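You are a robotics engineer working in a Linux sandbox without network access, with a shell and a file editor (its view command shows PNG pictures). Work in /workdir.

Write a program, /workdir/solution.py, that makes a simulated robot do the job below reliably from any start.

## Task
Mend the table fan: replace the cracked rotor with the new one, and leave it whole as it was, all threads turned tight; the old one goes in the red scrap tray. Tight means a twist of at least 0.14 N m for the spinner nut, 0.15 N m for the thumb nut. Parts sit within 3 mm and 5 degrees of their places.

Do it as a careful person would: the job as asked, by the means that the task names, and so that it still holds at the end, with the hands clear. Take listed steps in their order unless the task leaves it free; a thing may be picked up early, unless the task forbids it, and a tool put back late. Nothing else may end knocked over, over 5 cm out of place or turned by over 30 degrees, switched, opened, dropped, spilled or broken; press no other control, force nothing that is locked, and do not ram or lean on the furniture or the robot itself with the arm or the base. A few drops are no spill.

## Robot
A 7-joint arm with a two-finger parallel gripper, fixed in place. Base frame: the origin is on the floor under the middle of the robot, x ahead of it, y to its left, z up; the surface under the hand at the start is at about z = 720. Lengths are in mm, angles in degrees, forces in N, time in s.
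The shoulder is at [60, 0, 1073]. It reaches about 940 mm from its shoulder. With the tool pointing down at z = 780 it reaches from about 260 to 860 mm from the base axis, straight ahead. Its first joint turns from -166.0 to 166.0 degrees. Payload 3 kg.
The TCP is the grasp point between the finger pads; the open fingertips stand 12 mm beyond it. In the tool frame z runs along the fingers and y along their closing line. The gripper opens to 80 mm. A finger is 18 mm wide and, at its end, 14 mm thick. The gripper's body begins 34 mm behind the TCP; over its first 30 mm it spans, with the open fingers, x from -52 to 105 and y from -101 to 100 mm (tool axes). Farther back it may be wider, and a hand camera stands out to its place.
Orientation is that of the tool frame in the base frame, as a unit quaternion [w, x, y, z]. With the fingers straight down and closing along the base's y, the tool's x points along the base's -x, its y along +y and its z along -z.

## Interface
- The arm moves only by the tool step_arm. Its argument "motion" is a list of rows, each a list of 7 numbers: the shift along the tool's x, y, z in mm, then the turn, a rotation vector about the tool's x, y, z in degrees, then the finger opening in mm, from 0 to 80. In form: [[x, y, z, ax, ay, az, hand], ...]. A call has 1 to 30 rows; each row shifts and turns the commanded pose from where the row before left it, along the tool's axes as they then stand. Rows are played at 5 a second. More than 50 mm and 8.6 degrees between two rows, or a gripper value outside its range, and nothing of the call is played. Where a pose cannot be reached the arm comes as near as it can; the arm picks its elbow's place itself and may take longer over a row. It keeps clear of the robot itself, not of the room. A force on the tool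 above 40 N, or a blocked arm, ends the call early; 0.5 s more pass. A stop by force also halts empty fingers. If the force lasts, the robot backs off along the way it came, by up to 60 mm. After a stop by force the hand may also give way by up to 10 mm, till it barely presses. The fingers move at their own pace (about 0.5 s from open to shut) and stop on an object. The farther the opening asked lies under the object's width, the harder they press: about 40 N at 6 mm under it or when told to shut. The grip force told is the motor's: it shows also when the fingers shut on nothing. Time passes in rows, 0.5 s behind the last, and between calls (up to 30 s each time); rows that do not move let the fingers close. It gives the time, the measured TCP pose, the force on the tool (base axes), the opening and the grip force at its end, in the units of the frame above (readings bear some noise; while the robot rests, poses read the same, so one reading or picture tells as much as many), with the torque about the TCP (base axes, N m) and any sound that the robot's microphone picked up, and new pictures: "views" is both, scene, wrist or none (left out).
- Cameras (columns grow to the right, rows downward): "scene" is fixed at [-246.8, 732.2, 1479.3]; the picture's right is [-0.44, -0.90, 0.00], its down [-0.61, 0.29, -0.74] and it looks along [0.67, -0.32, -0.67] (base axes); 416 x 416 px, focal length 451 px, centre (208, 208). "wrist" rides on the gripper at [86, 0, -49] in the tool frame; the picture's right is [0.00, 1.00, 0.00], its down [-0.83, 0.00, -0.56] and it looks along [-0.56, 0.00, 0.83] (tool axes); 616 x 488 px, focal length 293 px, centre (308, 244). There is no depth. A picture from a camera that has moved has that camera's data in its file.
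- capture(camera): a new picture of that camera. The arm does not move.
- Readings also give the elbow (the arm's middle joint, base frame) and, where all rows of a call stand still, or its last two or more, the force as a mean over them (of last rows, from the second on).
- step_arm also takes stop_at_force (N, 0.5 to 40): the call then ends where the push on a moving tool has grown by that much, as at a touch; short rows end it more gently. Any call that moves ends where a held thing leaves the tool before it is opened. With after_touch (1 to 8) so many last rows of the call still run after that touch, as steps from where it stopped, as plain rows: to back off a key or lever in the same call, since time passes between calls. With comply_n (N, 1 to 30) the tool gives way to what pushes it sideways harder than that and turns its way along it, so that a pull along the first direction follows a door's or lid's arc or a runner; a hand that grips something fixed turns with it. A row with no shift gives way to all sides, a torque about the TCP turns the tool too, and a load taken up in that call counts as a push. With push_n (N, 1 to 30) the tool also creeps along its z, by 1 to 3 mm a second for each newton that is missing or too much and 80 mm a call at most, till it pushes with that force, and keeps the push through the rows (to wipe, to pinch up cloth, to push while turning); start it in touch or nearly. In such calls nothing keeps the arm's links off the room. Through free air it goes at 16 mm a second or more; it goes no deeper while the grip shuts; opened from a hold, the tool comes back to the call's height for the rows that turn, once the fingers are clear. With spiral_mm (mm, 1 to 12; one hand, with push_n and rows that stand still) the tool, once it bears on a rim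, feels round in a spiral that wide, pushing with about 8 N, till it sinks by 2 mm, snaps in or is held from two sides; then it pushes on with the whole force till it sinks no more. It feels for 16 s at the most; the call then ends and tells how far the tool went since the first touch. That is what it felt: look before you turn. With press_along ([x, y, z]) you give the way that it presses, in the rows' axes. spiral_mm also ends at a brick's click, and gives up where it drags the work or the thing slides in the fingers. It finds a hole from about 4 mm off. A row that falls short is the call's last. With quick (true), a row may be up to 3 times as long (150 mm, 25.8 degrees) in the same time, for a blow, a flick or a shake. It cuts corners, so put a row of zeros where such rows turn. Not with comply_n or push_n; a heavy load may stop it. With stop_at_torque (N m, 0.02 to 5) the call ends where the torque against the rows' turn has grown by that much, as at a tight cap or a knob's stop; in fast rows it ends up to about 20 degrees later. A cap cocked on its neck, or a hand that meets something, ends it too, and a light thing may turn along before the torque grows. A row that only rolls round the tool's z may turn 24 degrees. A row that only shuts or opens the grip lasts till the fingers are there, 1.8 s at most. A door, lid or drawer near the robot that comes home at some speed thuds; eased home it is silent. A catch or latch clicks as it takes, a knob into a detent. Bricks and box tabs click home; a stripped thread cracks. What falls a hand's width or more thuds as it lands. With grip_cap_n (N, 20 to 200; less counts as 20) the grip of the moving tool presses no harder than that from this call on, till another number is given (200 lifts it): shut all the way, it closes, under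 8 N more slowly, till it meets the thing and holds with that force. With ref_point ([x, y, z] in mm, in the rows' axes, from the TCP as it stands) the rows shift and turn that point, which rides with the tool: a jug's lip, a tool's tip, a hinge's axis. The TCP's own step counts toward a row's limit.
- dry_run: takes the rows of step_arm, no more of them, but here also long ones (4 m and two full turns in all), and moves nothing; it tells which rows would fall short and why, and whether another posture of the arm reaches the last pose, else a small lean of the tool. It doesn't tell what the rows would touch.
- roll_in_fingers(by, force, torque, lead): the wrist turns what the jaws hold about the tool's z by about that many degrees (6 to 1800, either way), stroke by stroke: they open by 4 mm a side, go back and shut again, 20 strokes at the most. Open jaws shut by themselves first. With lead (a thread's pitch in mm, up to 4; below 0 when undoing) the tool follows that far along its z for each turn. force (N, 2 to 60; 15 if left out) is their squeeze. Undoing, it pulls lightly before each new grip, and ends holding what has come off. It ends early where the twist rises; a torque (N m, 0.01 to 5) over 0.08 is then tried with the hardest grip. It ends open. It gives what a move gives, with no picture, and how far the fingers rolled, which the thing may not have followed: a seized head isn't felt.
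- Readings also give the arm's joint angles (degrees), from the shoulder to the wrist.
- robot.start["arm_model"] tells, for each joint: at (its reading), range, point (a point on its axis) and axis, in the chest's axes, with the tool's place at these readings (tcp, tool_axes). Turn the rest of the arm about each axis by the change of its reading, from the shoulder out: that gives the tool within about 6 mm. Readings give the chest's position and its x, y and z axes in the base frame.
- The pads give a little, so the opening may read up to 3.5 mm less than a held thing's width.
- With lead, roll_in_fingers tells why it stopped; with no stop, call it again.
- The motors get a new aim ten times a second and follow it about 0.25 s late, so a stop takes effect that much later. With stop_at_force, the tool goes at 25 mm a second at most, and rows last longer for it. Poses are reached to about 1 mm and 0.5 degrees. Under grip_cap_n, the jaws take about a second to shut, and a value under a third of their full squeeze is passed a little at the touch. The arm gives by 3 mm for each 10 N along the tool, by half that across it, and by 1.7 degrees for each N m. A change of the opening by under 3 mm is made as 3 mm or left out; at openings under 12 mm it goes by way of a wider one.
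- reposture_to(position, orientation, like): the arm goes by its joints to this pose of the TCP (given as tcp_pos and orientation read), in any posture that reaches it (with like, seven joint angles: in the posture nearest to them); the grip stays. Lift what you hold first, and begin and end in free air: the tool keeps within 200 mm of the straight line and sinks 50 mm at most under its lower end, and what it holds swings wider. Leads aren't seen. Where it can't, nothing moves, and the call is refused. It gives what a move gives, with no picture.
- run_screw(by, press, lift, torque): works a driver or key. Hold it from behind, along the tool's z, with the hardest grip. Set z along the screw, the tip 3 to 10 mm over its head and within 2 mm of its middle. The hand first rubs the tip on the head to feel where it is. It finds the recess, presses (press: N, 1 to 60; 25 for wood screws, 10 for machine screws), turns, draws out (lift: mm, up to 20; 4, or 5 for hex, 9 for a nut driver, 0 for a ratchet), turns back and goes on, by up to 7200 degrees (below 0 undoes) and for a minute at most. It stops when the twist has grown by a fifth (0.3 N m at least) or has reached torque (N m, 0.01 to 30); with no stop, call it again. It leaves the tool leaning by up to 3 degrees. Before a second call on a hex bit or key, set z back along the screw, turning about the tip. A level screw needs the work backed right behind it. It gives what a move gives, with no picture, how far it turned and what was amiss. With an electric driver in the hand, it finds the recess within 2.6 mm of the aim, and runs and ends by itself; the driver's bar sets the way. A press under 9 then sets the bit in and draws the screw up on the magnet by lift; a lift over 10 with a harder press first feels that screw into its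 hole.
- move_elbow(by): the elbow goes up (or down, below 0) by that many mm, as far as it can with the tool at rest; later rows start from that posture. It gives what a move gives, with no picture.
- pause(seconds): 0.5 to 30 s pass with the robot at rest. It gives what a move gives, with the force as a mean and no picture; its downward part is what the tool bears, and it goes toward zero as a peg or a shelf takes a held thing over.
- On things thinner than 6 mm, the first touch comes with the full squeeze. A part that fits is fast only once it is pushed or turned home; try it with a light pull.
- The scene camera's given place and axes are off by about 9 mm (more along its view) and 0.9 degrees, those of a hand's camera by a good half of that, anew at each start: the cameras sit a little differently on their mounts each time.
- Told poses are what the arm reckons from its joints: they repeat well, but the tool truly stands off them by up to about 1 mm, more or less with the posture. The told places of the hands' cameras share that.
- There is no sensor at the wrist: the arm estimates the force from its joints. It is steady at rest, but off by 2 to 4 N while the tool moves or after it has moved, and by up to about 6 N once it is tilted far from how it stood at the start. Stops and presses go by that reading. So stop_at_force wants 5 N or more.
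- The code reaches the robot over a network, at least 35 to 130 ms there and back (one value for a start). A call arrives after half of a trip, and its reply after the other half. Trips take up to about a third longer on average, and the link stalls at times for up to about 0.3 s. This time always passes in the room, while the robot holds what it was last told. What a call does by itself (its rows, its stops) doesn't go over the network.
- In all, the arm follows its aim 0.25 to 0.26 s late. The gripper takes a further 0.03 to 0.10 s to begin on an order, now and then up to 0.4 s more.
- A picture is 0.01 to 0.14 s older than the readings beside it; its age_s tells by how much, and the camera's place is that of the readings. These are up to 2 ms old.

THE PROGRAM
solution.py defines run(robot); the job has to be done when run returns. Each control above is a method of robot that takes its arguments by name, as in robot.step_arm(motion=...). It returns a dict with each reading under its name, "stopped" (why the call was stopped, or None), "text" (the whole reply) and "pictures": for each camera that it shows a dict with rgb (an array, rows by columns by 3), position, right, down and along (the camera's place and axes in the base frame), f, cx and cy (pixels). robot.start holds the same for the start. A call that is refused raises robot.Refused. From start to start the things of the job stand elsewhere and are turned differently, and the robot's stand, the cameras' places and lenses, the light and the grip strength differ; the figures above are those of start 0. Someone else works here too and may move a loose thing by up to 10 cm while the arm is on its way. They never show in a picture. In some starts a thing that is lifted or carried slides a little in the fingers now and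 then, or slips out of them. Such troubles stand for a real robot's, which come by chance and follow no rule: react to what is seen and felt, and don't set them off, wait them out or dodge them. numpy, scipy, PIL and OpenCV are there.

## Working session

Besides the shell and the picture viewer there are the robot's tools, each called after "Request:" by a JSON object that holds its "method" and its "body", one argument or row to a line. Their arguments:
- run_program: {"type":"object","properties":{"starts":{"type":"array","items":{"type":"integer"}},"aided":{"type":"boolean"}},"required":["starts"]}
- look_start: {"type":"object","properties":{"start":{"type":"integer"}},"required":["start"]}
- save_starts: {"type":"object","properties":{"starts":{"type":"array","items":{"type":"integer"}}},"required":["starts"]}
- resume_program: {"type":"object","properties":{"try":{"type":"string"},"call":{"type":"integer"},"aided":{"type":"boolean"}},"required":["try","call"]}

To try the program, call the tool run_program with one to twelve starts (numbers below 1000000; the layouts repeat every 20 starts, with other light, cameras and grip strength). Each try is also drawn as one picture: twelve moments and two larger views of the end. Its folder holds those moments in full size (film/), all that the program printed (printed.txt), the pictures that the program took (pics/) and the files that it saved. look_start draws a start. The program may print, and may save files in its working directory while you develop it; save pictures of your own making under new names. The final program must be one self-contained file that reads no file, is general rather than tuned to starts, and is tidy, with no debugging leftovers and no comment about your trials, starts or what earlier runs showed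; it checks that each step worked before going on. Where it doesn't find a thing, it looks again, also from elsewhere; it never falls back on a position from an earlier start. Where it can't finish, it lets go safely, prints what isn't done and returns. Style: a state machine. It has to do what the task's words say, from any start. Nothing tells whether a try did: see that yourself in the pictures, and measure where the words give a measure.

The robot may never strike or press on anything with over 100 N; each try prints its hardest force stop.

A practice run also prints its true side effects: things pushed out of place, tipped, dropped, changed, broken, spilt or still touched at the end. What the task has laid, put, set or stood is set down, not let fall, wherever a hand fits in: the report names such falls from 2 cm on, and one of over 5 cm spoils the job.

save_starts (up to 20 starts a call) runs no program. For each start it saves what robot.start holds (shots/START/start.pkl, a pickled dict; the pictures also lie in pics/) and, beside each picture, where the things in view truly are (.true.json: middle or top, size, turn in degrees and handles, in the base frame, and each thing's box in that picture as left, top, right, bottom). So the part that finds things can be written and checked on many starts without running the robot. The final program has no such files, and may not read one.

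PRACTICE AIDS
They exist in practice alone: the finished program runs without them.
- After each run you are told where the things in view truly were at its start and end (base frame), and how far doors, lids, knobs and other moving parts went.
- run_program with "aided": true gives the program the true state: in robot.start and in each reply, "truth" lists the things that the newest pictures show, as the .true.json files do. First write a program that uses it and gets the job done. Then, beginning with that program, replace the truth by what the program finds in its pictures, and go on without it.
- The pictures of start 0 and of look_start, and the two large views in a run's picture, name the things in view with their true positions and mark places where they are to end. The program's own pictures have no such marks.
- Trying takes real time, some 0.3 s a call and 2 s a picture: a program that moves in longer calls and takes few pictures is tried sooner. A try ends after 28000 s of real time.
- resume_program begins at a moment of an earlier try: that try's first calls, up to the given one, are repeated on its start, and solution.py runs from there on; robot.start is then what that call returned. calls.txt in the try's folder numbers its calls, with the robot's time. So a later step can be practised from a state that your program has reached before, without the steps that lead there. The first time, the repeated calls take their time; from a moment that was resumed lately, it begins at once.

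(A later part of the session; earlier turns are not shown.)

```bash
cd /workdir; ls runs/013_start206; grep -n "" runs/013_start206/log.txt | sed -n '300,420p' | cut -c1-260
```

```text
calls.txt
film
film.png
log.txt
pics
printed.txt
solution.py
v001.pkl
v002.pkl
v003.pkl
v004.pkl
v005.pkl
v006.pkl
v007.pkl
v008.pkl
v009.pkl
v010.pkl
v011.pkl
v012.pkl
v013.pkl
v014.pkl
v015.pkl
v016.pkl
v017.pkl
v018.pkl
v019.pkl
v020.pkl
v021.pkl
v022.pkl
v023.pkl
v024.pkl
v025.pkl
v026.pkl
v027.pkl
v028.pkl
v029.pkl
v030.pkl
v031.pkl
v032.pkl
v033.pkl
v034.pkl
v035.pkl
v036.pkl
v037.pkl
v038.pkl
v039.pkl
v040.pkl
v041.pkl
v042.pkl
v043.pkl
v044.pkl
v045.pkl
v046.pkl
v047.pkl
v048.pkl
v049.pkl
v050.pkl
v051.pkl
v052.pkl
v053.pkl
v054.pkl
v055.pkl
v056.pkl
v057.pkl
v058.pkl
v059.pkl
v060.pkl
v061.pkl
v062.pkl
v063.pkl
v064.pkl
v065.pkl
v066.pkl
v067.pkl
v068.pkl
v069.pkl
v070.pkl
v071.pkl
v072.pkl
v073.pkl
v074.pkl
v075.pkl
v076.pkl
v077.pkl
v078.pkl
v079.pkl
v080.pkl
v081.pkl
v082.pkl
v083.pkl
v084.pkl
v085.pkl
v086.pkl
v087.pkl
v088.pkl
v089.pkl
v090.pkl
v091.pkl
v092.pkl
v093.pkl
v094.pkl
v095.pkl
v096.pkl
v097.pkl
v098.pkl
v099.pkl
v100.pkl
v101.pkl
v102.pkl
v103.pkl
v104.pkl
v105.pkl
v106.pkl
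v107.pkl
v108.pkl
v109.pkl
v110.pkl
v111.pkl
v112.pkl
v113.pkl
v114.pkl
v115.pkl
v116.pkl
v117.pkl
v118.pkl
300:      fit best nut [ 0.0 -1.1  3.4  0.0  0.0  0.0] 0.26
301:      fit best nut [ 0.0 -0.8  6.1  0.0  0.0  0.0] 0.83
302:    = rise_on_thread 6.12
303:  #133 340s 30r [510.8 262.8 886.9   0.1   0.2  56.3] F [ 0.7 -3.8  1.0] Tz0.09 w29.0 ff0.1 T(510 262 b865 y-95 t0) 
304:  #134 341s LOOK47 [510.8 262.9 886.7  -0.0   0.3  56.7] F [ 1.3 -3.7  0.7] Tz0.04 w29.0 ff0.1 T(510 262 b865 y-95 t0) 
305:      fit follow_fan grille [480.7 371.9 855.3   0.0   0.0  45.4] 0.71
306:      fit best nut [-0.0 -0.8  1.4  0.0  0.0  0.0] 0.31
307:      fit best nut [ 0.1 -0.9  3.9  0.0  0.0  0.0] 0.31
308:      fit best nut [-0.0 -1.0  6.3  0.0  0.0  0.0] 0.83
309:    = rise_on_thread 6.31
310:PICK_UP #134 rt1542 thumb nut LOOSE > TABLE
311:  #135 344s 7rf [510.9 262.1 881.3  -0.1  -0.2 105.3] F [ 2.4 -0.4  0.0] Tz0.14 w29.0 ff0.0 T(510 262 b865 y-95 t0) 
312:  #136 345s 1r [510.9 262.0 881.4  -0.1  -0.1 105.2] F [ 2.2 -0.4  0.1] Tz0.14 w20.9 ff41.0 T(511 262 b865 y-95 t0) 
313:  #137 345s LOOK48 [510.9 262.0 881.4  -0.1  -0.1 105.2] F [ 2.2 -0.5  0.1] Tz0.16 w20.9 ff40.6 T(511 262 b865 y-95 t0) 
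314:      fit pick_up nut [  0.0   0.2 -15.4   0.1  -0.1 179.7] 0.84
315:  #138 347s 4rf [511.0 262.1 886.1  -0.1  -0.1 105.2] F [ 2.7  0.3 -0.9] Tz0.02 w20.9 ff41.2 T(511 262 b870 y-95 t0) 
316:  #139 348s 3rf [510.7 262.0 896.3  -0.1  -0.1 105.2] F [ 3.5 -1.1  0.4] Tz-0.08 w20.9 ff40.9 T(511 262 b880 y-95 t0) 
317:  #140 349s 1r [510.3 262.0 919.1  -0.1  -0.2 105.2] F [ 2.2 -1.1 -0.8] Tz0.02 w20.9 ff41.2 T(510 262 b903 y-95 t0) 
318:  #141 351s 4r [510.7 262.5 944.2  -0.0  -0.3 105.2] F [2.2 0.1 0.1] Tz0.12 w0.0 ff32.2 T(511 262 b865 y-94 t0) 
319:  #142 352s LOOK49 [510.7 262.5 944.2  -0.0  -0.3 105.2] F [2.0 0.0 0.0] Tz0.12 w0.0 ff31.6 T(511 262 b865 y-94 t0) 
320:!! pick_up: Slipped injected
321:BACK_OFF #142 rt1605 thumb nut UNKNOWN > TABLE
322:  #143 353s 1r [510.7 262.5 944.2  -0.0  -0.3 105.2] F [ 1.9 -0.2  0.0] Tz0.1 w29.0 ff0.0 T(511 262 b865 y-94 t0) 
323:CHOOSE #143 rt1609 thumb nut UNKNOWN > TABLE
324:SEARCH #143 rt1609 thumb nut UNKNOWN > TABLE
325:  #144 354s 1r [510.1 261.9 924.7   0.0  -0.3 104.7] F [ 1.0  0.9 -0.6] Tz0.08 w60.1 ff0.2 T(511 262 b865 y-94 t0) 
326:  #145 354s LOOK50 [510.0 261.8 924.6  -0.0  -0.3 104.7] F [ 0.7  0.6 -0.5] Tz0.08 w60.1 ff0.1 T(511 262 b865 y-94 t0) 
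327:      fit follow_fan grille [480.8 371.6 855.5  -0.0  -0.0  45.1] 0.73
328:      fit locate_on_fan nut [510.4 261.8 866.1   0.0   0.0 285.1] 0.92
329:      fit locate_on_fan nut [510.5 261.7 866.3   0.0   0.0 285.1] 0.93
330:      fit locate_on_fan nut [510.5 261.5 866.4   0.0   0.0 285.1] 0.93
331:CHOOSE #145 rt1614 thumb nut THREAD > TABLE
332:UNSCREW #145 rt1614 thumb nut THREAD > TABLE
333:  #146 356s LOOK51 [510.0 261.8 924.6  -0.0  -0.3 104.7] F [ 0.8  0.7 -0.6] Tz0.07 w29.0 ff0.1 T(511 262 b865 y-94 t0) 
334:      fit follow_fan grille [480.7 371.8 855.4   0.0   0.0  45.2] 0.65
335:  #147 358s 9rf [510.3 261.2 884.3   0.3   0.0 105.2] F [ 2.2 -0.7  0.1] Tz0.15 w29.0 ff0.1 T(511 262 b865 y-94 t0) 
336:  #148 359s LOOK52 [510.2 261.2 884.3   0.3   0.2 105.2] F [ 2.2 -0.8 -0.3] Tz0.13 w29.0 ff0.0 T(511 262 b865 y-94 t0) 
337:      fit follow_fan grille [480.8 371.9 855.2   0.0  -0.0  45.1] 0.90
338:      fit best nut [0.0 0.2 1.6 0.0 0.0 0.0] 0.24
339:      fit best nut [0.0 0.2 3.4 0.0 0.0 0.0] 0.26
340:      fit best nut [0.1 0.1 6.3 0.0 0.0 0.0] 0.89
341:    = rise_on_thread 6.29
342:  #149 362s 7rf [510.0 261.6 884.3  -0.3  -0.2  57.0] F [ 1.2  0.8 -0.8] Tz-0.11 w29.0 ff0.1 T(511 262 b865 y-94 t0) 
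343:  #150 370s 30r [510.0 261.0 885.4  -0.4   0.3  56.8] F [ 0.4 -1.6 -0.3] Tz-0.03 w29.3 ff0.1 T(511 261 b865 y-92 t0) 
344:  #151 370s LOOK53 [510.0 261.2 885.5  -0.3   0.2  57.1] F [ 0.8 -1.2 -0.4] Tz-0.05 w29.3 ff0.1 T(511 261 b865 y-92 t0) 
345:      fit follow_fan grille [480.3 371.1 855.3  -0.0   0.0  45.4] 0.68
346:      fit best nut [ 0.0 -0.1  1.3  0.0  0.0  0.0] 0.31
347:      fit best nut [ 0.1 -0.2  3.6  0.0  0.0  0.0] 0.31
348:      fit best nut [ 0.0 -0.5  6.2  0.0  0.0  0.0] 0.82
349:    = rise_on_thread 6.22
350:PICK_UP #151 rt1687 thumb nut LOOSE > TABLE
351:  #152 373s 7rf [510.3 261.5 881.6  -0.2  -0.3 105.2] F [ 3.6 -0.5 -0.4] Tz0.07 w29.3 ff0.1 T(511 261 b865 y-92 t0) 
352:  #153 374s 1r [510.3 261.4 881.8  -0.2  -0.0 105.1] F [ 4.8 -1.1 -0.4] Tz0.08 w21.1 ff41.3 T(510 261 b865 y-92 t0) 
353:  #154 375s LOOK54 [510.3 261.4 881.8  -0.1   0.1 105.1] F [ 4.7 -1.1 -0.3] Tz0.07 w21.0 ff40.7 T(510 261 b865 y-93 t0) 
354:      fit pick_up nut [ -0.5   0.1 -15.8  -0.0  -0.2 180.1] 0.89
355:  #155 376s 4rf [510.1 261.4 882.1  -0.1   0.1 105.1] F [ 3.8 -1.5 -0.8] Tz0.13 w20.9 ff41.2 T(510 261 b865 y-94 t0) STOP stopped in row 4: the force on the tool changed by as much as was asked; th
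356:  #156 377s 1rf [510.0 261.2 881.8  -0.3   0.0 105.1] F [ 3.8 -1.2 -0.8] Tz0.13 w20.9 ff40.6 T(510 261 b865 y-94 t0) 
357:  #157 378s 1r [510.0 261.3 881.8  -0.3   0.0 105.1] F [ 3.8 -1.2 -0.6] Tz0.13 w28.8 ff0.0 T(510 261 b865 y-94 t0) 
358:!! pick_up: Trouble the thumb nut does not come off
359:BACK_OFF #157 rt1736 thumb nut THREAD > TABLE
360:  #158 379s 1r [510.0 261.3 881.8  -0.3   0.0 105.1] F [ 3.8 -1.5 -0.8] Tz0.12 w28.8 ff0.1 T(510 261 b865 y-94 t0) 
361:  #159 381s 5rf [510.0 261.8 906.2  -0.1   0.1 105.1] F [ 1.4 -1.5 -0.8] Tz-0.11 w28.8 ff0.1 T(510 261 b865 y-94 t0) 
362:  #160 382s 1r [509.8 261.6 925.0  -0.2   0.1 105.1] F [ 0.5 -2.3 -0.7] Tz0.08 w28.8 ff0.0 T(510 261 b865 y-94 t0) 
363:CHOOSE #160 rt1745 thumb nut THREAD > TABLE
364:UNSCREW #160 rt1745 thumb nut THREAD > TABLE
365:  #161 383s LOOK55 [510.0 261.7 925.0  -0.3   0.0 105.1] F [ 0.3 -2.3 -0.3] Tz0.09 w28.8 ff0.1 T(510 261 b865 y-94 t0) 
366:      fit follow_fan grille [480.3 370.8 855.4   0.0   0.0  45.1] 0.66
367:  #162 385s 9rf [510.8 261.6 883.5   0.2  -0.3 105.1] F [ 0.8 -1.8  1.8] Tz0.13 w28.8 ff0.0 T(510 261 b865 y-94 t0) 
368:  #163 386s LOOK56 [510.1 262.0 883.2   0.2  -0.1 105.1] F [ 0.6 -1.5  2.1] Tz0.21 w28.8 ff0.1 T(510 261 b865 y-94 t0) 
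369:      fit follow_fan grille [480.1 370.8 855.3  -0.0  -0.0  45.0] 0.88
370:      fit best nut [0.0 0.4 1.6 0.0 0.0 0.0] 0.22
371:      fit best nut [0.0 0.4 3.1 0.0 0.0 0.0] 0.24
372:      fit best nut [0.1 0.3 6.3 0.0 0.0 0.0] 0.90
373:    = rise_on_thread 6.26
374:  #164 388s 6rf [510.1 261.8 884.5   0.1  -0.5  57.2] F [ 1.6 -1.4 -1.6] Tz0.01 w28.8 ff0.0 T(510 261 b865 y-94 t0) 
375:  #165 397s 30r [510.5 261.9 885.5   0.2  -0.0  56.7] F [ 1.3 -0.7  0.4] Tz0.04 w28.8 ff0.1 T(510 261 b865 y174 t0) 
376:  #166 398s LOOK57 [510.7 261.6 885.4   0.2  -0.0  57.2] F [ 1.0 -0.4  0.4] Tz0.09 w28.8 ff0.1 T(510 261 b865 y174 t0) 
377:      fit follow_fan grille [479.9 370.7 855.5   0.0  -0.1  45.4] 0.69
378:      fit best nut [-0.0 -1.7  1.5  0.0  0.0  0.0] 0.32
379:      fit best nut [-0.0 -1.4  6.2  0.0  0.0  0.0] 0.84
380:      fit best nut [-0.0 -1.4  6.2  0.0  0.0  0.0] 0.84
381:    = rise_on_thread 6.20
382:PICK_UP #166 rt1811 thumb nut LOOSE > TABLE
383:  #167 400s 6rf [508.0 260.7 881.8   0.0   0.0 104.9] F [ 3.7 -0.7 -1.1] Tz0.15 w28.8 ff0.1 T(510 261 b865 y174 t0) 
384:  #168 401s 1r [508.6 260.4 882.4   0.0   0.0 104.8] F [ 3.1 -1.5 -0.3] Tz0.09 w20.7 ff41.1 T(508 261 b865 y174 t0) 
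385:  #169 402s LOOK58 [508.6 260.4 882.4   0.0   0.0 104.8] F [ 3.6 -1.3 -0.3] Tz0.09 w20.7 ff41.1 T(508 261 b865 y174 t0) 
386:      fit pick_up nut [  0.2   0.1 -16.3   0.0   0.0 179.9] 0.84
387:  #170 403s 4rf [508.4 260.7 886.9   0.0   0.0 104.8] F [ 3.2 -2.0 -1.8] Tz-0.05 w20.7 ff40.6 T(508 261 b869 y174 t0) 
388:  #171 404s LOOK59 [508.3 260.6 886.7   0.0   0.0 104.8] F [ 2.9 -1.7 -1.7] Tz-0.06 w20.7 ff40.6 T(508 261 b869 y174 t0) 
389:      fit lift_off grille [479.7 370.7 855.0  -0.2  -0.1  44.7] 0.90
390:  #172 405s 3rf [508.4 260.4 897.5   0.0   0.0 104.8] F [ 1.5 -0.7 -2.4] Tz-0.07 w20.7 ff41.4 T(509 260 b880 y174 t0) 
391:  #173 406s 1r [508.5 260.4 931.4   0.0   0.0 104.8] F [ 1.1 -0.3 -1.8] Tz-0.12 w20.7 ff41.6 T(508 260 b914 y174 t0) 
392:  #174 407s LOOK60 [508.7 260.5 931.1   0.0   0.0 104.8] F [ 0.9 -0.4 -1.8] Tz-0.13 w20.7 ff41.2 T(509 260 b914 y174 t0) 
393:      fit best nut [  0.0   0.3 -16.3   0.0   0.0 179.9] 1.00
394:      fit best nut [  0.2   0.1 -21.0   0.0   0.0 179.9] 0.13
395:CHOOSE #174 rt1860 thumb nut HAND > TABLE
396:SET_DOWN #174 rt1860 thumb nut HAND > TABLE
397:  #175 411s 15r [250.1 409.3 931.0  -0.1  -0.1  -9.5] F [ 2.3 -1.0 -1.9] Tz-0.03 w20.7 ff41.0 T(250 409 b914 y60 t0) 
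398:  #176 412s 4r [249.2 410.3 791.6  -0.0  -0.1  -9.9] F [ 0.5 -1.3  0.5] Tz0.03 w20.7 ff40.9 T(249 410 b774 y59 t0) 
399:  #177 413s LOOK61 [249.3 410.2 791.6  -0.1  -0.1 -10.0] F [ 0.5 -1.5  0.3] Tz0.02 w20.7 ff41.0 T(249 410 b774 y59 t0) 
400:      fit best nut [ -0.2   0.1 -16.3   0.0   0.0 179.9] 0.98
401:      fit best nut [ -0.2   0.1 -16.3   0.0   0.0 179.9] 0.98
402:  #178 416s 10rf [250.8 409.8 743.3   0.2   0.2 -10.0] F [2.6 0.2 2.3] Tz0.24 w20.7 ff40.8 T(251 410 b726 y59 t1) 
403:  #179 418s 8rf [250.3 410.1 737.5  -0.1  -0.1 -10.0] F [ 2.9 -1.8  1.0] Tz0.05 w20.7 ff40.8 T(250 410 b720 y59 t0) STOP stopped in row 7: the force on the tool passed its limit at 40 N (the readi
404:  #180 419s LOOK62 [250.3 410.2 737.5  -0.1  -0.1 -10.0] F [ 3.4 -1.0 -0.5] Tz0.05 w20.7 ff40.8 T(250 410 b720 y59 t0) 
405:      fit best nut [ -0.3   0.0 -16.6   0.0   0.0 179.9] 0.93
406:      fit best nut [ -0.2   0.1 -20.0   0.0   0.0 179.9] 0.11
407:  #181 420s 1r [250.3 410.2 737.4  -0.1  -0.1 -10.0] F [ 2.5 -0.8  0.5] Tz0.06 w34.7 ff0.0 T(250 410 b720 y59 t0) 
408:  #182 421s 2r [250.0 409.7 810.5  -0.0  -0.1 -10.0] F [ 1.4 -2.0 -0.2] Tz0.1 w34.7 ff0.1 T(250 410 b720 y59 t0) 
409:  #183 422s LOOK63 [250.1 410.0 810.3  -0.1  -0.1 -10.0] F [ 1.5 -2.2 -0.2] Tz0.06 w34.7 ff0.0 T(250 410 b720 y59 t0) 
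410:      fit follow nut [250.1 410.4 720.7   0.0   0.0 170.0] 0.90
411:CHOOSE #183 rt1924 thumb nut TABLE > TABLE
412:UNSCREW #183 rt1924 thumb nut FAN > TABLE
413:  #184 423s 3r [250.4 410.1 924.1  -0.1  -0.1 -10.0] F [ 1.9 -2.0 -1.4] Tz-0.07 w34.7 ff0.0 T(250 410 b720 y59 t0) 
414:  #185 425s 7r [561.2 450.5 924.7   0.1   0.2  22.7] F [ 1.9 -1.8 -0.2] Tz0.01 w28.7 ff0.0 T(561 451 b859 y-45 t0) 
415:  #186 426s LOOK64 [561.0 450.7 924.9   0.1   0.2  22.6] F [ 2.9 -1.8 -0.3] Tz0.01 w28.7 ff0.0 T(561 451 b859 y-45 t0) 
416:      fit follow_fan grille [479.9 371.1 855.3  -0.0  -0.0  44.7] 0.94
417:  #187 429s 10rf [561.1 450.7 878.2  -0.2  -0.0  22.6] F [ 1.5 -1.5 -0.3] Tz0.26 w28.7 ff0.1 T(561 451 b859 y-45 t0) 
418:  #188 430s 1r [561.1 450.8 878.1  -0.2  -0.0  22.6] F [ 2.4 -0.7 -0.2] Tz0.26 w20.6 ff40.4 T(561 451 b859 y-45 t0) 
419:  #189 433s 10rt [561.1 450.8 878.2  -0.0  -0.2  63.0] F [ 2.2 -2.5  1.3] Tz0.13 w20.6 ff41.2 T(561 451 b859 y-5 t0) 
420:  #190 434s 1r [561.1 450.8 878.2  -0.0  -0.2  63.0] F [ 2.1 -3.1  1.1] Tz0.12 w28.6 ff0.0 T(561 451 b859 y-5 t0) 
```

```bash
cd /workdir; for s in 206 1 2 7 9 12 13 17; do echo "== $s"; grep -E "^!!| 30r | 2[0-9]r | 11r " runs/013_start$s/log.txt | grep -E -A3 "^!!" | cut -c1-150 | head -24; done
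```

```text
== 206
!! pick_up: Slipped injected
  #68 183s 30r [372.8 400.9 885.2   0.3   0.2 117.3] F [ 1.4 -1.2 -2.1] Tz0.07 w29.1 ff0.1 T(372 400 b865 y-102 t0) 
!! pick_up: Trouble the thumb nut does not come off
  #84 210s 30r [370.5 402.9 885.5   0.1   0.2 117.2] F [ 3.0 -1.9 -1.0] Tz0.0 w28.6 ff0.0 T(371 402 b865 y169 t0) 
  #113 259s 30r [511.6 263.4 884.0   0.2   0.1  57.0] F [ 2.8 -0.5 -1.6] Tz0.09 w29.4 ff0.1 T(511 263 b860 y-99 t0) 
  #116 270s 30r [511.1 263.9 883.7  -0.2   0.1  56.7] F [ 1.9 -1.4  0.5] Tz0.13 w28.6 ff0.1 T(511 263 b861 y160 t0) 
--
!! pick_up: Slipped injected
  #150 370s 30r [510.0 261.0 885.4  -0.4   0.3  56.8] F [ 0.4 -1.6 -0.3] Tz-0.03 w29.3 ff0.1 T(511 261 b865 y-92 t0) 
!! pick_up: Trouble the thumb nut does not come off
  #165 397s 30r [510.5 261.9 885.5   0.2  -0.0  56.7] F [ 1.3 -0.7  0.4] Tz0.04 w28.8 ff0.1 T(510 261 b865 y174 t0) 
  #194 447s 30r [561.3 450.0 883.5   0.2  -0.0  -3.8] F [ 2.8 -1.7 -0.5] Tz0.13 w28.7 ff0.0 T(561 451 b860 y-86 t0) 
  #197 457s 30r [561.1 450.2 883.7  -0.1   0.0  -3.7] F [ 1.4  0.5 -0.2] Tz-0.03 w28.7 ff0.1 T(561 450 b861 y180 t0) 
--
!! pick_up: Slipped injected
  #232 558s 30r [562.1 452.0 885.2  -0.1  -0.1  -3.4] F [ 1.9 -1.2 -0.9] Tz0.06 w28.6 ff0.0 T(562 452 b865 y-135 t0) 
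  #284 638s 22r [482.6 371.1 864.6   0.3   0.0 -34.0] F [ 2.2 -0.8 -1.0] Tz0.04 w38.6 ff0.0 T(482 371 b847 y-136 t0) 
  #286 645s 22r [482.5 370.9 865.3   0.2  -0.3 -34.2] F [ 0.6 -0.6  0.9] Tz0.03 w38.6 ff0.0 T(482 371 b848 y100 t0) 
--
!! pick_up: Slipped injected
  #319 722s 11r [481.7 371.1 870.1   0.1  -0.2 205.9] F [ 0.4 -3.3 -2.5] Tz-0.4 w30.7 ff41.1 T(484 372 b854 y-162 t0) 
!! pick_up: Trouble the spinner nut does not come off
  #334 747s 11r [484.1 371.9 870.7  -0.1  -0.4 206.6] F [ 1.6 -1.2 -0.2] Tz0.03 w30.9 ff41.2 T(484 372 b854 y80 t0) 
== 1
!! pick_up: Slipped injected
  #70 179s 30r [231.3 402.5 885.2   0.2  -0.3 116.7] F [ 0.5  0.2 -0.2] Tz-0.03 w28.8 ff0.0 T(231 402 b865 y-81 t0) 
  #100 229s 30r [370.7 263.0 883.5  -0.3  -0.0  56.6] F [0.1 0.0 1.0] Tz-0.04 w28.5 ff0.1 T(371 263 b860 y-96 t0) 
  #102 238s 30r [370.9 263.4 884.1  -0.1  -0.1  56.5] F [-0.3 -1.2 -0.4] Tz-0.01 w28.5 ff0.0 T(371 263 b861 y168 t0) 
--
!! pick_up: Slipped injected
  #137 338s 30r [371.6 262.7 884.0   0.4  -0.0  57.2] F [-0.5 -0.4 -0.7] Tz-0.03 w28.5 ff0.0 T(371 263 b865 y-102 t0) 
!! pick_up: Trouble the thumb nut does not come off
  #152 363s 30r [371.2 263.0 885.5   0.1  -0.1  57.1] F [-0.6 -0.2  0.2] Tz0.18 w28.5 ff0.1 T(371 262 b865 y-102 t0) 
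!! pick_up: Trouble the thumb nut does not come off
== 2
!! pick_up: Slipped injected
  #70 195s 30r [408.7 507.9 885.4  -0.0  -0.3 116.4] F [ 0.2 -0.5 -0.8] Tz0.02 w29.2 ff0.0 T(408 508 b865 y-92 t0) 
  #90 222s 11r [549.6 368.6 924.2  -0.1   0.2  83.4] F [-0.2  0.4  0.0] Tz0.11 w28.4 ff0.1 T(548 369 b859 y-45 t0) 
  #100 244s 30r [550.3 367.8 883.1   0.2   0.1  57.5] F [ 0.5 -0.5 -0.3] Tz0.11 w28.6 ff0.1 T(550 368 b860 y-99 t0) 
--
!! pick_up: Slipped injected
  #138 354s 30r [550.3 365.5 884.9  -0.3   0.2  58.6] F [-0.2  0.6  0.6] Tz0.06 w29.0 ff0.0 T(551 366 b865 y166 t0) 
  #167 403s 30r [595.0 557.3 883.9   0.1   0.2  -1.5] F [ 0.1 -0.7 -0.4] Tz0.03 w28.6 ff0.0 T(595 558 b860 y-100 t0) 
  #169 413s 30r [595.9 557.8 884.4   0.2   0.2  -1.4] F [ 0.6  0.3 -1.5] Tz0.05 w28.4 ff0.0 T(595 558 b861 y171 t0) 
--
!! pick_up: Slipped injected
  #204 514s 30r [597.1 558.0 885.8  -0.3   0.0  -1.6] F [-0.1 -1.4 -2.1] Tz0.11 w28.8 ff0.1 T(596 558 b865 y-112 t0) 
!! set_down: Slipped the part has slipped out of the fingers
  #253 590s 22r [520.0 473.6 864.2   0.4   0.0 -29.9] F [ 0.7 -1.3  0.9] Tz0.11 w39.0 ff0.1 T(519 475 b847 y-126 t0) 
  #255 596s 22r [520.5 473.6 865.4   0.3   0.3 -29.9] F [ 0.7 -0.9 -0.2] Tz-0.03 w39.2 ff0.0 T(519 475 b848 y110 t0) 
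  #257 603s 22r [519.7 474.4 867.2   0.1   0.1 -29.9] F [ 0.6 -1.5 -0.2] Tz0.0 w38.6 ff0.1 T(519 475 b849 y-9 t0) 
--
!! pick_up: Slipped injected
  #287 674s 11r [518.9 474.1 872.0   0.2  -0.2 210.7] F [ 1.6 -1.5  1.8] Tz-0.08 w30.8 ff41.4 T(519 474 b854 y-174 t0) 
== 7
!! pick_up: Slipped injected
  #70 180s 30r [194.8 436.7 884.7   0.0   0.0 117.1] F [-1.8 -0.5  1.5] Tz0.01 w29.3 ff0.0 T(195 437 b865 y-100 t0) 
  #90 208s 11r [336.0 298.5 922.9   0.0   0.5  83.7] F [-1.9 -0.3 -0.2] Tz0.03 w28.9 ff0.0 T(336 298 b859 y-44 t0) 
  #99 229s 30r [336.1 299.2 883.0   0.2  -0.3  57.0] F [-0.3  0.6  2.7] Tz0.04 w28.5 ff0.0 T(335 298 b860 y-100 t0) 
--
!! pick_up: Slipped injected
  #135 338s 30r [334.7 297.8 885.2  -0.1  -0.1  57.2] F [-2.0 -0.2  0.9] Tz0.02 w28.9 ff0.0 T(335 298 b865 y-98 t0) 
  #155 367s 11r [383.2 487.7 924.4   0.1   0.1  23.2] F [-0.4 -1.9  0.7] Tz-0.11 w28.9 ff0.1 T(384 489 b859 y-45 t0) 
  #164 389s 30r [385.3 489.8 883.7   0.1  -0.1  -3.0] F [0.5 1.3 1.0] Tz-0.04 w28.9 ff0.1 T(385 489 b860 y-89 t0) 
--
!! pick_up: Slipped injected
  #201 496s 30r [385.7 489.6 885.4   0.1  -0.1  -2.5] F [0.2 0.9 0.1] Tz0.0 w28.9 ff0.0 T(386 490 b865 y-138 t0) 
  #221 523s 11r [307.0 408.9 924.0   0.3  -0.0 106.0] F [ 0.0 -2.2  0.9] Tz0.04 w58.1 ff0.1 T(306 408 b855 y-44 t0) 
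  #250 574s 22r [305.9 406.5 864.3  -0.0  -0.1 -16.4] F [-0.4  0.0 -0.1] Tz-0.03 w39.1 ff0.1 T(307 408 b847 y-130 t0) 
--
!! pick_up: Slipped injected
  #285 656s 11r [307.0 408.0 870.8   0.2   0.2 223.5] F [-1.7  2.2  2.6] Tz-0.39 w31.2 ff40.7 T(306 407 b854 y172 t0) 
!! pick_up: Trouble the spinner nut does not come off
  #299 680s 11r [305.8 406.8 870.8  -0.2   0.3 224.3] F [-3.9  0.3  0.7] Tz-0.05 w30.8 ff40.3 T(307 408 b855 y53 t0) 
== 9
!! pick_up: Slipped injected
  #72 190s 30r [302.2 401.4 884.7  -0.2  -0.0 116.7] F [ 0.2 -0.3 -0.1] Tz0.07 w28.5 ff0.1 T(302 401 b865 y-127 t0) 
  #102 238s 30r [441.9 262.3 882.9   0.2  -0.0  57.4] F [-1.0  0.7 -0.6] Tz0.07 w29.2 ff0.0 T(443 262 b860 y-103 t0) 
  #104 248s 30r [441.9 261.9 883.8   0.0   0.0  57.4] F [-1.4 -0.3  0.4] Tz0.08 w29.5 ff0.0 T(442 262 b861 y175 t0) 
--
!! pick_up: Slipped injected
  #139 346s 30r [441.3 261.5 884.5  -0.1  -0.3  57.9] F [ 0.2  0.0 -0.1] Tz0.11 w29.0 ff0.0 T(442 260 b865 y-103 t0) 
!! pick_up: Trouble the thumb nut does not come off
  #154 372s 30r [441.8 259.1 885.7  -0.2   0.0  57.4] F [-0.4  0.1 -1.1] Tz0.01 w29.0 ff0.0 T(442 259 b865 y177 t0) 
  #164 384s 11r [169.6 438.9 928.5  -0.2  -0.2  21.2] F [ 0.9 -1.5  0.0] Tz0.06 w21.0 ff40.9 T(170 439 b912 y92 t0) 
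  #184 419s 30r [487.1 451.7 882.7   0.3  -0.1  -1.8] F [-1.2 -0.1  0.0] Tz0.02 w29.2 ff0.1 T(488 452 b860 y-113 t0) 
--
!! pick_up: Slipped injected
  #221 525s 30r [488.0 453.0 884.5   0.5   0.2  -1.5] F [-0.1 -0.4 -0.2] Tz0.0 w29.2 ff0.0 T(489 454 b865 y-138 t0) 
!! set_down: Slipped the part has slipped out of the fingers
  #266 590s 11r [598.6 -77.4 925.1  -0.2   0.1  -8.3] F [-0.6 -0.5 -0.4] Tz-0.01 w60.0 ff0.1 T(554 151 b716 y-133 t90) 
!! search: Trouble the thumb nut is not in sight
== 12
!! pick_up: Slipped injected
  #70 195s 30r [300.3 541.9 884.8   0.2   0.4 117.8] F [0.9 0.4 0.0] Tz0.07 w29.3 ff0.1 T(300 542 b865 y-92 t0) 
  #90 223s 11r [443.2 406.1 922.6  -0.2  -0.1  83.7] F [ 2.7 -1.0  1.5] Tz-0.07 w28.4 ff0.0 T(442 405 b859 y-44 t0) 
  #100 245s 30r [441.6 404.9 883.6  -0.1  -0.1  57.6] F [2.2 0.6 1.3] Tz-0.12 w29.0 ff0.0 T(442 405 b860 y-110 t0) 
--
!! pick_up: Slipped injected
  #146 365s 11r [603.1 213.5 923.7  -0.0   0.2  21.7] F [ 0.1 -0.3 -0.7] Tz0.08 w59.9 ff0.1 T(545 200 b720 y-92 t0) 
!! search: Trouble the thumb nut is not in sight
  #149 371s 11r [440.3 402.8 924.8   0.0   0.3 106.4] F [-0.6  1.1  0.5] Tz-0.06 w59.9 ff0.0 T(439 413 b854 y-149 t46) 
!! search: Trouble the thumb nut is not in sight
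== 13
!! pick_up: Slipped injected
  #71 187s 30r [302.5 401.6 884.8   0.0   0.3 116.2] F [-0.5  2.0  0.0] Tz0.08 w28.8 ff0.0 T(302 402 b865 y114 t0) 
  #101 238s 30r [441.4 261.3 883.5  -0.3   0.1  56.8] F [ 0.0  1.7 -1.9] Tz0.12 w29.2 ff0.0 T(442 262 b860 y-114 t0) 
  #104 249s 30r [441.1 261.2 883.2   0.0   0.0  57.0] F [-1.3  1.2 -0.1] Tz-0.05 w28.6 ff0.1 T(442 262 b861 y175 t0) 
--
!! pick_up: Slipped injected
  #137 346s 30r [441.2 261.0 885.0   0.1  -0.4  57.2] F [-0.8  3.0 -0.4] Tz0.03 w29.0 ff0.0 T(443 260 b865 y-116 t0) 
!! pick_up: Trouble the thumb nut does not come off
  #152 372s 30r [442.7 259.9 884.2   0.3   0.0  57.2] F [-0.9  0.8 -0.3] Tz-0.1 w29.0 ff0.0 T(443 260 b865 y154 t0) 
  #162 384s 11r [356.2 620.0 928.5  -0.1  -0.1  19.3] F [-0.2  1.5 -1.2] Tz-0.06 w22.1 ff32.8 T(356 620 b911 y68 t0) 
  #183 424s 30r [489.8 451.2 883.0   0.1  -0.1  -2.6] F [-0.3  2.5 -0.4] Tz0.03 w29.0 ff0.0 T(491 451 b860 y-99 t0) 
--
!! pick_up: Slipped injected
  #220 532s 30r [491.4 452.4 886.1  -0.2   0.0  -2.5] F [-2.1  2.1 -0.7] Tz-0.04 w29.5 ff0.0 T(492 453 b865 y-121 t0) 
  #272 614s 22r [412.7 370.6 863.6  -0.1  -0.2 -28.8] F [-2.1  1.0  1.0] Tz0.06 w39.2 ff0.1 T(414 370 b847 y-128 t0) 
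  #274 621s 22r [412.7 370.3 864.7   0.1  -0.3 -28.8] F [-1.5  0.4  0.4] Tz-0.14 w39.1 ff0.1 T(414 370 b848 y106 t0) 
--
!! pick_up: Slipped injected
  #316 714s 11r [573.4 181.5 925.1  -0.3   0.3  19.5] F [-1.7  1.8 -1.2] Tz0.11 w59.9 ff0.0 T(431 423 b774 y136 t86) 
!! search: Trouble the spinner nut is not in sight
  #333 746s 11r [574.2 181.6 922.7   0.3   0.2  19.7] F [-2.1  3.9  1.5] Tz-0.11 w59.9 ff0.0 T(431 423 b774 y136 t86) 
!! search: Trouble the spinner nut is not in sight
== 17
!! pick_up: Slipped injected
  #70 180s 30r [301.9 401.0 884.3   0.3  -0.0 117.4] F [-1.0 -0.1  0.9] Tz0.08 w28.9 ff0.0 T(302 401 b865 y-83 t0) 
!! pick_up: Trouble the thumb nut does not come off
  #85 205s 30r [302.2 400.3 884.7   0.2   0.1 117.3] F [-2.1  0.1 -0.8] Tz0.05 w28.6 ff0.1 T(302 401 b865 y-172 t0) 
  #114 253s 30r [443.4 261.7 883.5  -0.0   0.3  57.1] F [-1.9 -0.8  0.1] Tz0.14 w29.4 ff0.0 T(443 261 b860 y-98 t0) 
  #117 263s 30r [442.6 261.9 883.5  -0.2  -0.1  56.9] F [-2.1 -0.3  0.3] Tz0.07 w28.9 ff0.1 T(443 261 b861 y158 t0) 
--
!! pick_up: Slipped injected
  #151 360s 30r [442.5 259.7 885.4   0.1   0.1  57.5] F [-0.6 -1.1 -0.8] Tz0.01 w29.4 ff0.1 T(442 260 b865 y-116 t0) 
  #171 385s 11r [491.8 451.7 923.8  -0.4   0.2  23.2] F [ 0.3 -0.9 -1.0] Tz-0.04 w29.1 ff0.1 T(491 451 b859 y-44 t0) 
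  #180 406s 30r [491.2 451.2 882.7   0.5  -0.0  -2.6] F [-0.2  0.0  0.7] Tz-0.01 w28.6 ff0.1 T(491 451 b860 y-97 t0) 
--
!! pick_up: Slipped injected
  #217 514s 30r [492.4 451.5 885.1   0.2   0.1  -2.9] F [-0.2 -0.5  0.3] Tz0.09 w28.9 ff0.1 T(492 452 b865 y-117 t0) 
  #270 594s 22r [412.4 369.3 864.4  -0.0  -0.1 -28.6] F [-1.1  0.2  0.6] Tz0.09 w38.9 ff0.1 T(413 370 b847 y-131 t0) 
  #272 600s 22r [413.0 368.9 865.2  -0.3   0.2 -28.7] F [-2.0 -0.1  0.4] Tz0.13 w38.5 ff0.1 T(413 370 b848 y104 t0) 
--
!! pick_up: Slipped injected
  #305 676s 11r [412.1 370.1 870.6  -0.1   0.2 210.9] F [-2.0 -0.6  0.9] Tz-0.17 w31.0 ff36.6 T(412 370 b854 y-163 t0) 
!! pick_up: Trouble the spinner nut does not come off
  #319 700s 11r [412.1 370.1 870.6  -0.1  -0.1 211.5] F [0.4 1.3 0.5] Tz0.08 w30.8 ff36.9 T(412 370 b855 y77 t1) 
```

```bash
cd /workdir; cat runs/013_start206/printed.txt; grep -v "fit best" runs/013_start206/log.txt | awk '/#28[0-9] /{p=1} p' | cut -c1-220 | head -130
```

```text
DROP thumb nut h13 [(array([ 0.0, -0.0,  5.0]), 0)]
#60 pick_up: injected
#75 pick_up: the thumb nut does not come off
DROP thumb nut h38 [(array([-0.0,  1.0,  5.0]), 0)]
#142 pick_up: injected
#157 pick_up: the thumb nut does not come off
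DROP thumb nut h48 [(array([-0.0, -1.0,  5.0]), 0)]
#224 pick_up: injected
DROP spinner nut h21 [(array([ 0.0, -0.0,  8.0]), 0)]
#310 pick_up: injected
#324 pick_up: the spinner nut does not come off
  #280 627s 1r [481.8 371.2 866.2   0.2  -0.1 104.5] F [ 0.4 -2.6  0.7] Tz0.2 w39.2 ff0.1 T(482 371 b847 y-5 t0) 
  #281 628s 3rf [482.4 371.2 862.8  -0.2   0.2  86.4] F [ 1.5 -3.4  0.4] Tz0.16 w39.2 ff0.0 T(482 371 b847 y-5 t0) 
    = wrench 0.01
  #282 629s LOOK95 [482.6 371.0 863.3  -0.2   0.3  86.3] F [ 1.2 -3.0  0.0] Tz0.11 w39.2 ff0.0 T(482 371 b847 y-5 t0) 
      fit follow_fan housing [481.9 370.9 855.1  -0.1   0.1  45.2] 0.95
    = rise_on_thread 0.26
  #283 633s 15rf [482.4 370.8 863.7   0.2   0.3 -34.0] F [ 2.7 -2.4  0.0] Tz0.07 w39.2 ff0.0 T(482 371 b847 y-5 t0) 
  #284 638s 22r [482.6 371.1 864.6   0.3   0.0 -34.0] F [ 2.2 -0.8 -1.0] Tz0.04 w38.6 ff0.0 T(482 371 b847 y-136 t0) 
  #285 639s LOOK96 [482.4 371.1 864.4   0.3   0.0 -33.5] F [ 2.7 -1.1 -0.9] Tz0.02 w38.6 ff0.0 T(482 371 b847 y-136 t0) 
      fit follow_fan housing [481.8 371.2 855.1  -0.0   0.1  45.2] 1.00
    = rise_on_thread 0.67
  #286 645s 22r [482.5 370.9 865.3   0.2  -0.3 -34.2] F [ 0.6 -0.6  0.9] Tz0.03 w38.6 ff0.0 T(482 371 b848 y100 t0) 
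  #287 646s LOOK97 [482.1 371.3 865.2   0.2  -0.3 -33.7] F [ 0.4 -1.2  0.8] Tz0.05 w38.6 ff0.0 T(482 371 b848 y100 t0) 
      fit follow_fan housing [481.7 371.3 855.1  -0.0   0.1  45.2] 1.00
    = rise_on_thread 1.54
  #288 652s 22r [482.4 371.3 866.4   0.1  -0.0 -34.1] F [ 1.6 -0.2 -0.1] Tz-0.04 w38.8 ff0.1 T(482 371 b849 y-26 t0) 
  #289 653s LOOK98 [482.3 371.5 866.4   0.1   0.1 -33.7] F [ 0.4  0.0 -0.2] Tz-0.12 w38.8 ff0.0 T(482 371 b849 y-26 t0) 
      fit follow_fan housing [481.9 371.1 855.2   0.0   0.1  45.2] 1.00
    = rise_on_thread 2.27
  #290 658s 22r [481.7 371.0 867.2   0.2  -0.1 -34.1] F [ 0.7 -0.3  0.3] Tz0.08 w38.6 ff0.0 T(482 371 b850 y-150 t0) 
  #291 659s LOOK99 [481.8 370.8 867.2   0.2  -0.1 -33.6] F [ 0.1 -0.2  0.0] Tz0.06 w38.6 ff0.1 T(482 371 b850 y-150 t0) 
      fit follow_fan housing [481.7 371.2 855.1   0.0   0.1  45.2] 1.00
    = rise_on_thread 3.32
  #292 665s 22r [482.2 371.4 868.2   0.3   0.0 -34.1] F [-0.9 -1.2 -0.1] Tz0.07 w38.6 ff0.1 T(482 371 b851 y81 t0) 
  #293 666s LOOK100 [482.3 371.1 868.2   0.3   0.0 -33.6] F [-0.2 -1.1 -0.1] Tz0.02 w38.6 ff0.0 T(482 371 b851 y81 t0) 
      fit follow_fan housing [481.5 371.2 855.0   0.0   0.1  45.2] 1.00
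    = rise_on_thread 4.14
  #294 672s 22r [482.9 371.1 869.3   0.1  -0.0 -34.2] F [ 2.6 -1.0 -0.1] Tz0.19 w38.6 ff0.1 T(482 371 b851 y-45 t0) 
  #295 672s LOOK101 [482.6 371.4 869.3   0.1   0.1 -33.6] F [ 2.3 -0.2 -0.2] Tz0.13 w38.6 ff0.1 T(482 371 b851 y-45 t0) 
      fit follow_fan housing [481.5 371.2 855.0   0.0   0.1  45.2] 1.00
    = rise_on_thread 4.99
  #296 674s 1rf [482.5 371.4 868.2   0.1   0.1 -33.6] F [ 2.7 -0.7  0.3] Tz0.22 w38.6 ff0.0 T(482 371 b851 y-45 t0) 
  #297 679s 22r [481.9 371.5 869.2   0.0   0.0 -34.0] F [ 0.7 -2.7 -0.1] Tz0.02 w38.9 ff0.1 T(482 371 b852 y-170 t0) 
  #298 680s LOOK102 [481.9 371.4 869.3   0.0   0.0 -33.7] F [ 0.8 -2.8  0.1] Tz0.06 w38.9 ff0.1 T(482 371 b852 y-170 t0) 
      fit follow_fan housing [481.5 371.3 855.0   0.0   0.1  45.2] 1.00
    = rise_on_thread 5.71
  #299 685s 22r [482.6 370.7 869.5   0.2  -0.1 -34.1] F [ 1.8 -1.7 -0.6] Tz0.1 w38.6 ff0.1 T(482 371 b853 y57 t0) 
  #300 686s LOOK103 [482.3 371.4 869.8   0.2  -0.1 -33.7] F [ 1.7 -1.8 -0.6] Tz0.08 w38.6 ff0.1 T(482 371 b853 y57 t0) 
      fit follow_fan housing [481.6 371.4 855.0   0.0   0.1  45.2] 1.00
    = rise_on_thread 6.57
  #301 692s 22r [481.8 370.9 871.0   0.2  -0.3 -34.2] F [ 2.9 -1.0 -2.1] Tz0.09 w39.1 ff0.0 T(482 371 b854 y-66 t0) 
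  #302 693s LOOK104 [481.9 370.8 870.7   0.1  -0.1 -33.6] F [ 3.2 -0.7 -2.0] Tz0.09 w39.1 ff0.0 T(482 371 b854 y-66 t0) 
      fit follow_fan housing [481.5 371.1 855.0   0.0   0.1  45.2] 1.00
    = rise_on_thread 7.39
PICK_UP #302 rt2950 spinner nut LOOSE > TABLE
  #303 696s 11r [481.9 371.3 872.0   0.1  -0.2 206.3] F [ 0.8 -2.3 -1.1] Tz0.05 w30.2 ff40.6 T(482 371 b855 y174 t0) 
  #304 697s 1r [482.2 371.1 871.9   0.1  -0.2 206.2] F [ 0.3 -2.6 -0.8] Tz0.04 w30.2 ff40.7 T(482 371 b855 y174 t0) 
  #305 698s LOOK105 [482.2 371.1 871.9   0.1  -0.2 206.2] F [ 0.3 -2.2 -0.8] Tz0.03 w30.2 ff41.6 T(482 371 b855 y174 t0) 
      fit pick_up spinner [   0.6   -0.3  -17.3   -0.1   -0.2 -161.1] 0.69
  #306 699s 4rf [481.6 371.3 877.1   0.1  -0.2 206.2] F [ 1.2 -2.6 -1.5] Tz-0.18 w30.2 ff41.4 T(482 371 b860 y174 t0) 
  #307 700s 2rf [482.9 370.5 886.5   0.1  -0.2 206.2] F [ 2.8 -1.4 -1.5] Tz-0.08 w30.2 ff41.1 T(483 370 b870 y174 t0) 
  #308 701s 1r [481.5 371.6 892.8   0.1  -0.2 206.2] F [ 2.6 -1.7 -1.6] Tz0.04 w30.2 ff40.8 T(482 371 b876 y174 t0) 
  #309 703s 4r [481.5 371.7 917.8   0.1  -0.2 206.2] F [ 1.6 -2.4 -2.5] Tz0.01 w0.0 ff29.0 T(482 371 b854 y174 t0) 
  #310 704s LOOK106 [481.5 371.7 917.8   0.1  -0.2 206.2] F [ 1.5 -2.3 -2.3] Tz0.0 w0.0 ff28.8 T(482 371 b854 y174 t0) 
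!! pick_up: Slipped injected
BACK_OFF #310 rt3003 spinner nut UNKNOWN > TABLE
  #311 705s 1r [481.5 371.7 917.9   0.1  -0.2 206.2] F [ 1.5 -2.1 -2.3] Tz0.01 w39.1 ff0.1 T(482 371 b854 y174 t0) 
  #312 706s 2rf [482.1 371.0 925.0   0.1  -0.3 206.2] F [ 3.2 -3.0 -2.3] Tz-0.06 w39.1 ff0.0 T(482 371 b854 y174 t0) 
CHOOSE #312 rt3007 spinner nut UNKNOWN > TABLE
SEARCH #312 rt3007 spinner nut UNKNOWN > TABLE
  #313 710s 15r [481.7 371.4 924.9   0.0   0.3  86.4] F [ 3.2 -1.6  0.1] Tz0.04 w60.1 ff0.0 T(482 371 b854 y174 t0) 
  #314 710s LOOK107 [482.0 371.2 924.7   0.0   0.3  86.6] F [ 3.1 -1.5  0.0] Tz0.08 w60.1 ff0.1 T(482 371 b854 y174 t0) 
      fit follow_fan housing [481.5 371.0 855.2  -0.1   0.0  45.2] 0.94
      fit locate_on_fan spinner [481.5 371.2 853.5   0.0   0.0  45.2] 1.00
      fit locate_on_fan spinner [481.5 371.2 853.6   0.0   0.0  45.2] 1.00
      fit locate_on_fan spinner [481.5 371.1 853.7   0.0   0.0  45.2] 1.00
CHOOSE #314 rt3019 spinner nut THREAD > TABLE
UNSCREW #314 rt3019 spinner nut THREAD > TABLE
  #315 712s LOOK108 [482.0 371.2 924.7   0.0   0.3  86.6] F [ 3.1 -1.7 -0.1] Tz0.08 w39.1 ff0.1 T(482 371 b854 y174 t0) 
      fit follow_fan housing [481.5 371.0 855.2  -0.1   0.0  45.2] 0.94
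  #316 715s 11rf [482.2 371.9 872.7  -0.4   0.1  86.1] F [ 1.6 -1.4  0.0] Tz0.2 w39.1 ff0.1 T(482 371 b854 y174 t0) 
  #317 716s LOOK109 [482.2 372.0 872.9  -0.3   0.0  86.2] F [ 1.8 -1.5  0.1] Tz0.2 w39.1 ff0.1 T(482 371 b854 y174 t0) 
      fit follow_fan housing [481.8 371.0 855.1  -0.1   0.0  45.2] 0.98
    = rise_on_thread 7.42
PICK_UP #317 rt3034 spinner nut LOOSE > TABLE
  #318 719s 15rf [481.7 371.8 870.5   0.1  -0.0 -33.8] F [ 3.7 -1.5  0.5] Tz0.09 w39.1 ff0.0 T(482 371 b854 y174 t0) 
  #319 722s 11r [481.7 371.1 870.1   0.1  -0.2 205.9] F [ 0.4 -3.3 -2.5] Tz-0.4 w30.7 ff41.1 T(484 372 b854 y-162 t0) 
  #320 723s 1r [481.7 371.1 870.1   0.1  -0.2 205.9] F [ 0.4 -3.1 -2.0] Tz-0.38 w30.7 ff40.9 T(484 372 b854 y-162 t0) 
  #321 724s LOOK110 [481.7 371.1 870.1   0.1  -0.2 205.9] F [ 0.4 -3.0 -2.0] Tz-0.38 w30.7 ff40.6 T(484 372 b854 y-162 t0) 
      fit pick_up spinner [  -2.0   -0.2  -16.8   -0.1   -0.2 -160.7] 0.78
  #322 726s 4rf [482.2 371.6 870.4   0.1  -0.3 206.3] F [ 1.7 -2.0  1.3] Tz0.18 w30.5 ff40.7 T(484 372 b854 y-159 t0) STOP stopped in row 3: the force on the tool changed by as much as was asked; th
  #323 726s 1rf [482.1 371.6 870.4   0.1  -0.3 206.2] F [ 1.9 -1.6  3.0] Tz0.17 w30.5 ff40.8 T(484 372 b854 y-159 t0) 
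  #324 728s 1r [481.5 371.0 870.3   0.2  -0.1 205.9] F [ 1.9 -3.0  0.8] Tz0.04 w39.5 ff0.1 T(484 372 b854 y-160 t0) 
!! pick_up: Trouble the spinner nut does not come off
BACK_OFF #324 rt3085 spinner nut THREAD > TABLE
  #325 729s 1r [481.5 371.0 870.3   0.2  -0.1 205.9] F [ 1.9 -3.1  0.9] Tz0.05 w39.5 ff0.0 T(484 372 b854 y-160 t0) 
  #326 730s 5rf [481.5 370.9 894.7   0.2  -0.1 205.9] F [ 2.3 -0.7 -1.5] Tz-0.09 w39.5 ff0.0 T(484 372 b854 y-160 t0) 
  #327 731s 1r [481.5 370.5 924.8   0.2  -0.1 205.9] F [ 1.5 -0.1 -1.2] Tz-0.09 w39.5 ff0.1 T(484 372 b854 y-160 t0) 
CHOOSE #327 rt3093 spinner nut THREAD > TABLE
UNSCREW #327 rt3093 spinner nut THREAD > TABLE
  #328 735s 15r [481.8 371.3 924.7   0.2  -0.0  86.3] F [ 1.5 -0.8 -0.7] Tz0.15 w39.5 ff0.1 T(484 372 b854 y-160 t0) 
  #329 736s LOOK111 [481.7 371.3 924.8   0.0   0.0  86.5] F [ 1.4 -0.8 -0.8] Tz0.13 w39.5 ff0.1 T(484 372 b854 y-160 t0) 
      fit follow_fan housing [483.9 372.2 855.4  -0.1   0.0  45.2] 0.78
  #330 736s 1r [483.8 372.0 924.5   0.0   0.2  86.5] F [ 0.2 -0.5  0.1] Tz0.11 w39.5 ff0.0 T(484 372 b854 y-160 t0) 
  #331 739s 11rf [483.6 371.6 872.7   0.0   0.2  85.9] F [1.6 0.5 0.4] Tz0.16 w39.5 ff0.1 T(484 372 b854 y-160 t0) 
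  #332 740s LOOK112 [483.7 371.5 872.9   0.0   0.2  85.9] F [1.4 0.2 0.4] Tz0.15 w39.5 ff0.0 T(484 372 b854 y-160 t0) 
      fit follow_fan housing [484.0 372.1 855.2  -0.1  -0.0  45.2] 0.78
    = rise_on_thread 7.45
PICK_UP #332 rt3116 spinner nut LOOSE > TABLE
  #333 744s 15rf [484.1 372.2 870.1   0.0   0.0 -33.6] F [ 2.7 -0.3  0.6] Tz-0.06 w39.5 ff0.1 T(484 372 b854 y-160 t0) 
  #334 747s 11r [484.1 371.9 870.7  -0.1  -0.4 206.6] F [ 1.6 -1.2 -0.2] Tz0.03 w30.9 ff41.2 T(484 372 b854 y80 t0) 
  #335 748s 1r [484.1 371.9 870.7  -0.2  -0.3 206.3] F [ 1.9 -1.4 -0.4] Tz0.01 w30.9 ff41.0 T(484 372 b854 y80 t0) 
  #336 749s LOOK113 [484.1 371.9 870.7  -0.2  -0.3 206.3] F [ 2.0 -1.8 -0.2] Tz0.01 w30.9 ff41.3 T(484 372 b854 y80 t0) 
      fit pick_up spinner [  -0.3   -0.2  -16.4   -0.3   -0.2 -161.2] 0.71
  #337 750s 4rf [484.1 372.0 875.5  -0.2  -0.3 206.3] F [ 1.9 -1.6 -0.7] Tz-0.17 w30.9 ff40.8 T(484 372 b859 y80 t0) 
  #338 751s LOOK114 [484.1 372.0 875.3  -0.2  -0.3 206.3] F [ 2.0 -1.8 -0.8] Tz-0.16 w30.9 ff40.9 T(484 372 b859 y80 t0) 
      fit lift_off housing [484.1 372.9 855.2  -0.0  -0.0  45.2] 0.81
  #339 752s 3rf [483.8 371.6 887.8  -0.2  -0.3 206.3] F [ 3.4 -1.4 -1.2] Tz-0.16 w30.9 ff40.9 T(484 372 b872 y80 t0) 
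  #340 753s 1r [484.2 371.8 930.6  -0.2  -0.3 206.3] F [ 0.3  0.1 -1.6] Tz0.07 w30.9 ff41.2 T(484 372 b914 y80 t0) 
  #341 754s LOOK115 [483.8 372.2 930.6  -0.2  -0.3 206.3] F [ 0.3  0.7 -1.4] Tz0.1 w30.9 ff41.4 T(484 372 b914 y80 t0) 
CHOOSE #341 rt3176 spinner nut HAND > TABLE
SET_DOWN #341 rt3176 spinner nut HAND > TABLE
  #342 757s 10r [248.5 714.4 930.7  -0.3  -0.3 206.3] F [ 0.0 -2.3 -0.6] Tz0.04 w30.9 ff40.9 T(249 715 b914 y80 t0) 
  #343 758s 4r [249.7 715.1 793.2  -0.1  -0.2 206.3] F [ 3.0 -1.0 -0.7] Tz-0.08 w30.9 ff40.8 T(250 715 b777 y80 t0) 
  #344 759s LOOK116 [249.6 714.7 792.4  -0.2  -0.3 206.3] F [ 2.8 -0.9 -1.5] Tz-0.04 w30.9 ff40.7 T(250 715 b776 y80 t0) 
  #345 762s 10rf [249.5 714.3 743.2  -0.2  -0.3 206.3] F [ 1.7 -1.8  0.7] Tz0.08 w30.9 ff41.4 T(250 714 b727 y80 t0) 
  #346 765s 9rf [248.8 714.4 736.2  -0.2  -0.3 206.3] F [ 1.8 -1.4 -0.3] Tz0.11 w30.9 ff40.8 T(249 714 b720 y80 t0) STOP stopped in row 9: the force on the tool changed by as much as was asked; th
  #347 766s LOOK117 [248.8 714.4 736.2  -0.2  -0.3 206.3] F [ 2.0 -1.2 -0.3] Tz0.11 w30.9 ff41.1 T(249 714 b720 y80 t0) 
  #348 766s 1r [248.8 714.4 736.2  -0.2  -0.3 206.3] F [ 2.0 -1.3 -0.3] Tz0.1 w44.9 ff0.1 T(249 714 b720 y80 t0) 
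  #349 767s 2r [248.4 713.6 810.3  -0.2  -0.3 206.3] F [ 1.0 -1.8 -0.5] Tz0.0 w44.9 ff0.0 T(249 714 b720 y80 t0) 
  #350 768s LOOK118 [248.7 713.9 810.2  -0.2  -0.3 206.3] F [ 1.2 -1.4 -0.3] Tz0.06 w44.9 ff0.0 T(249 714 b720 y80 t0) 
      fit follow spinner [249.5 714.7 720.3   0.0   0.0  45.2] 1.00
CHOOSE #350 rt3227 spinner nut TABLE > TABLE
```

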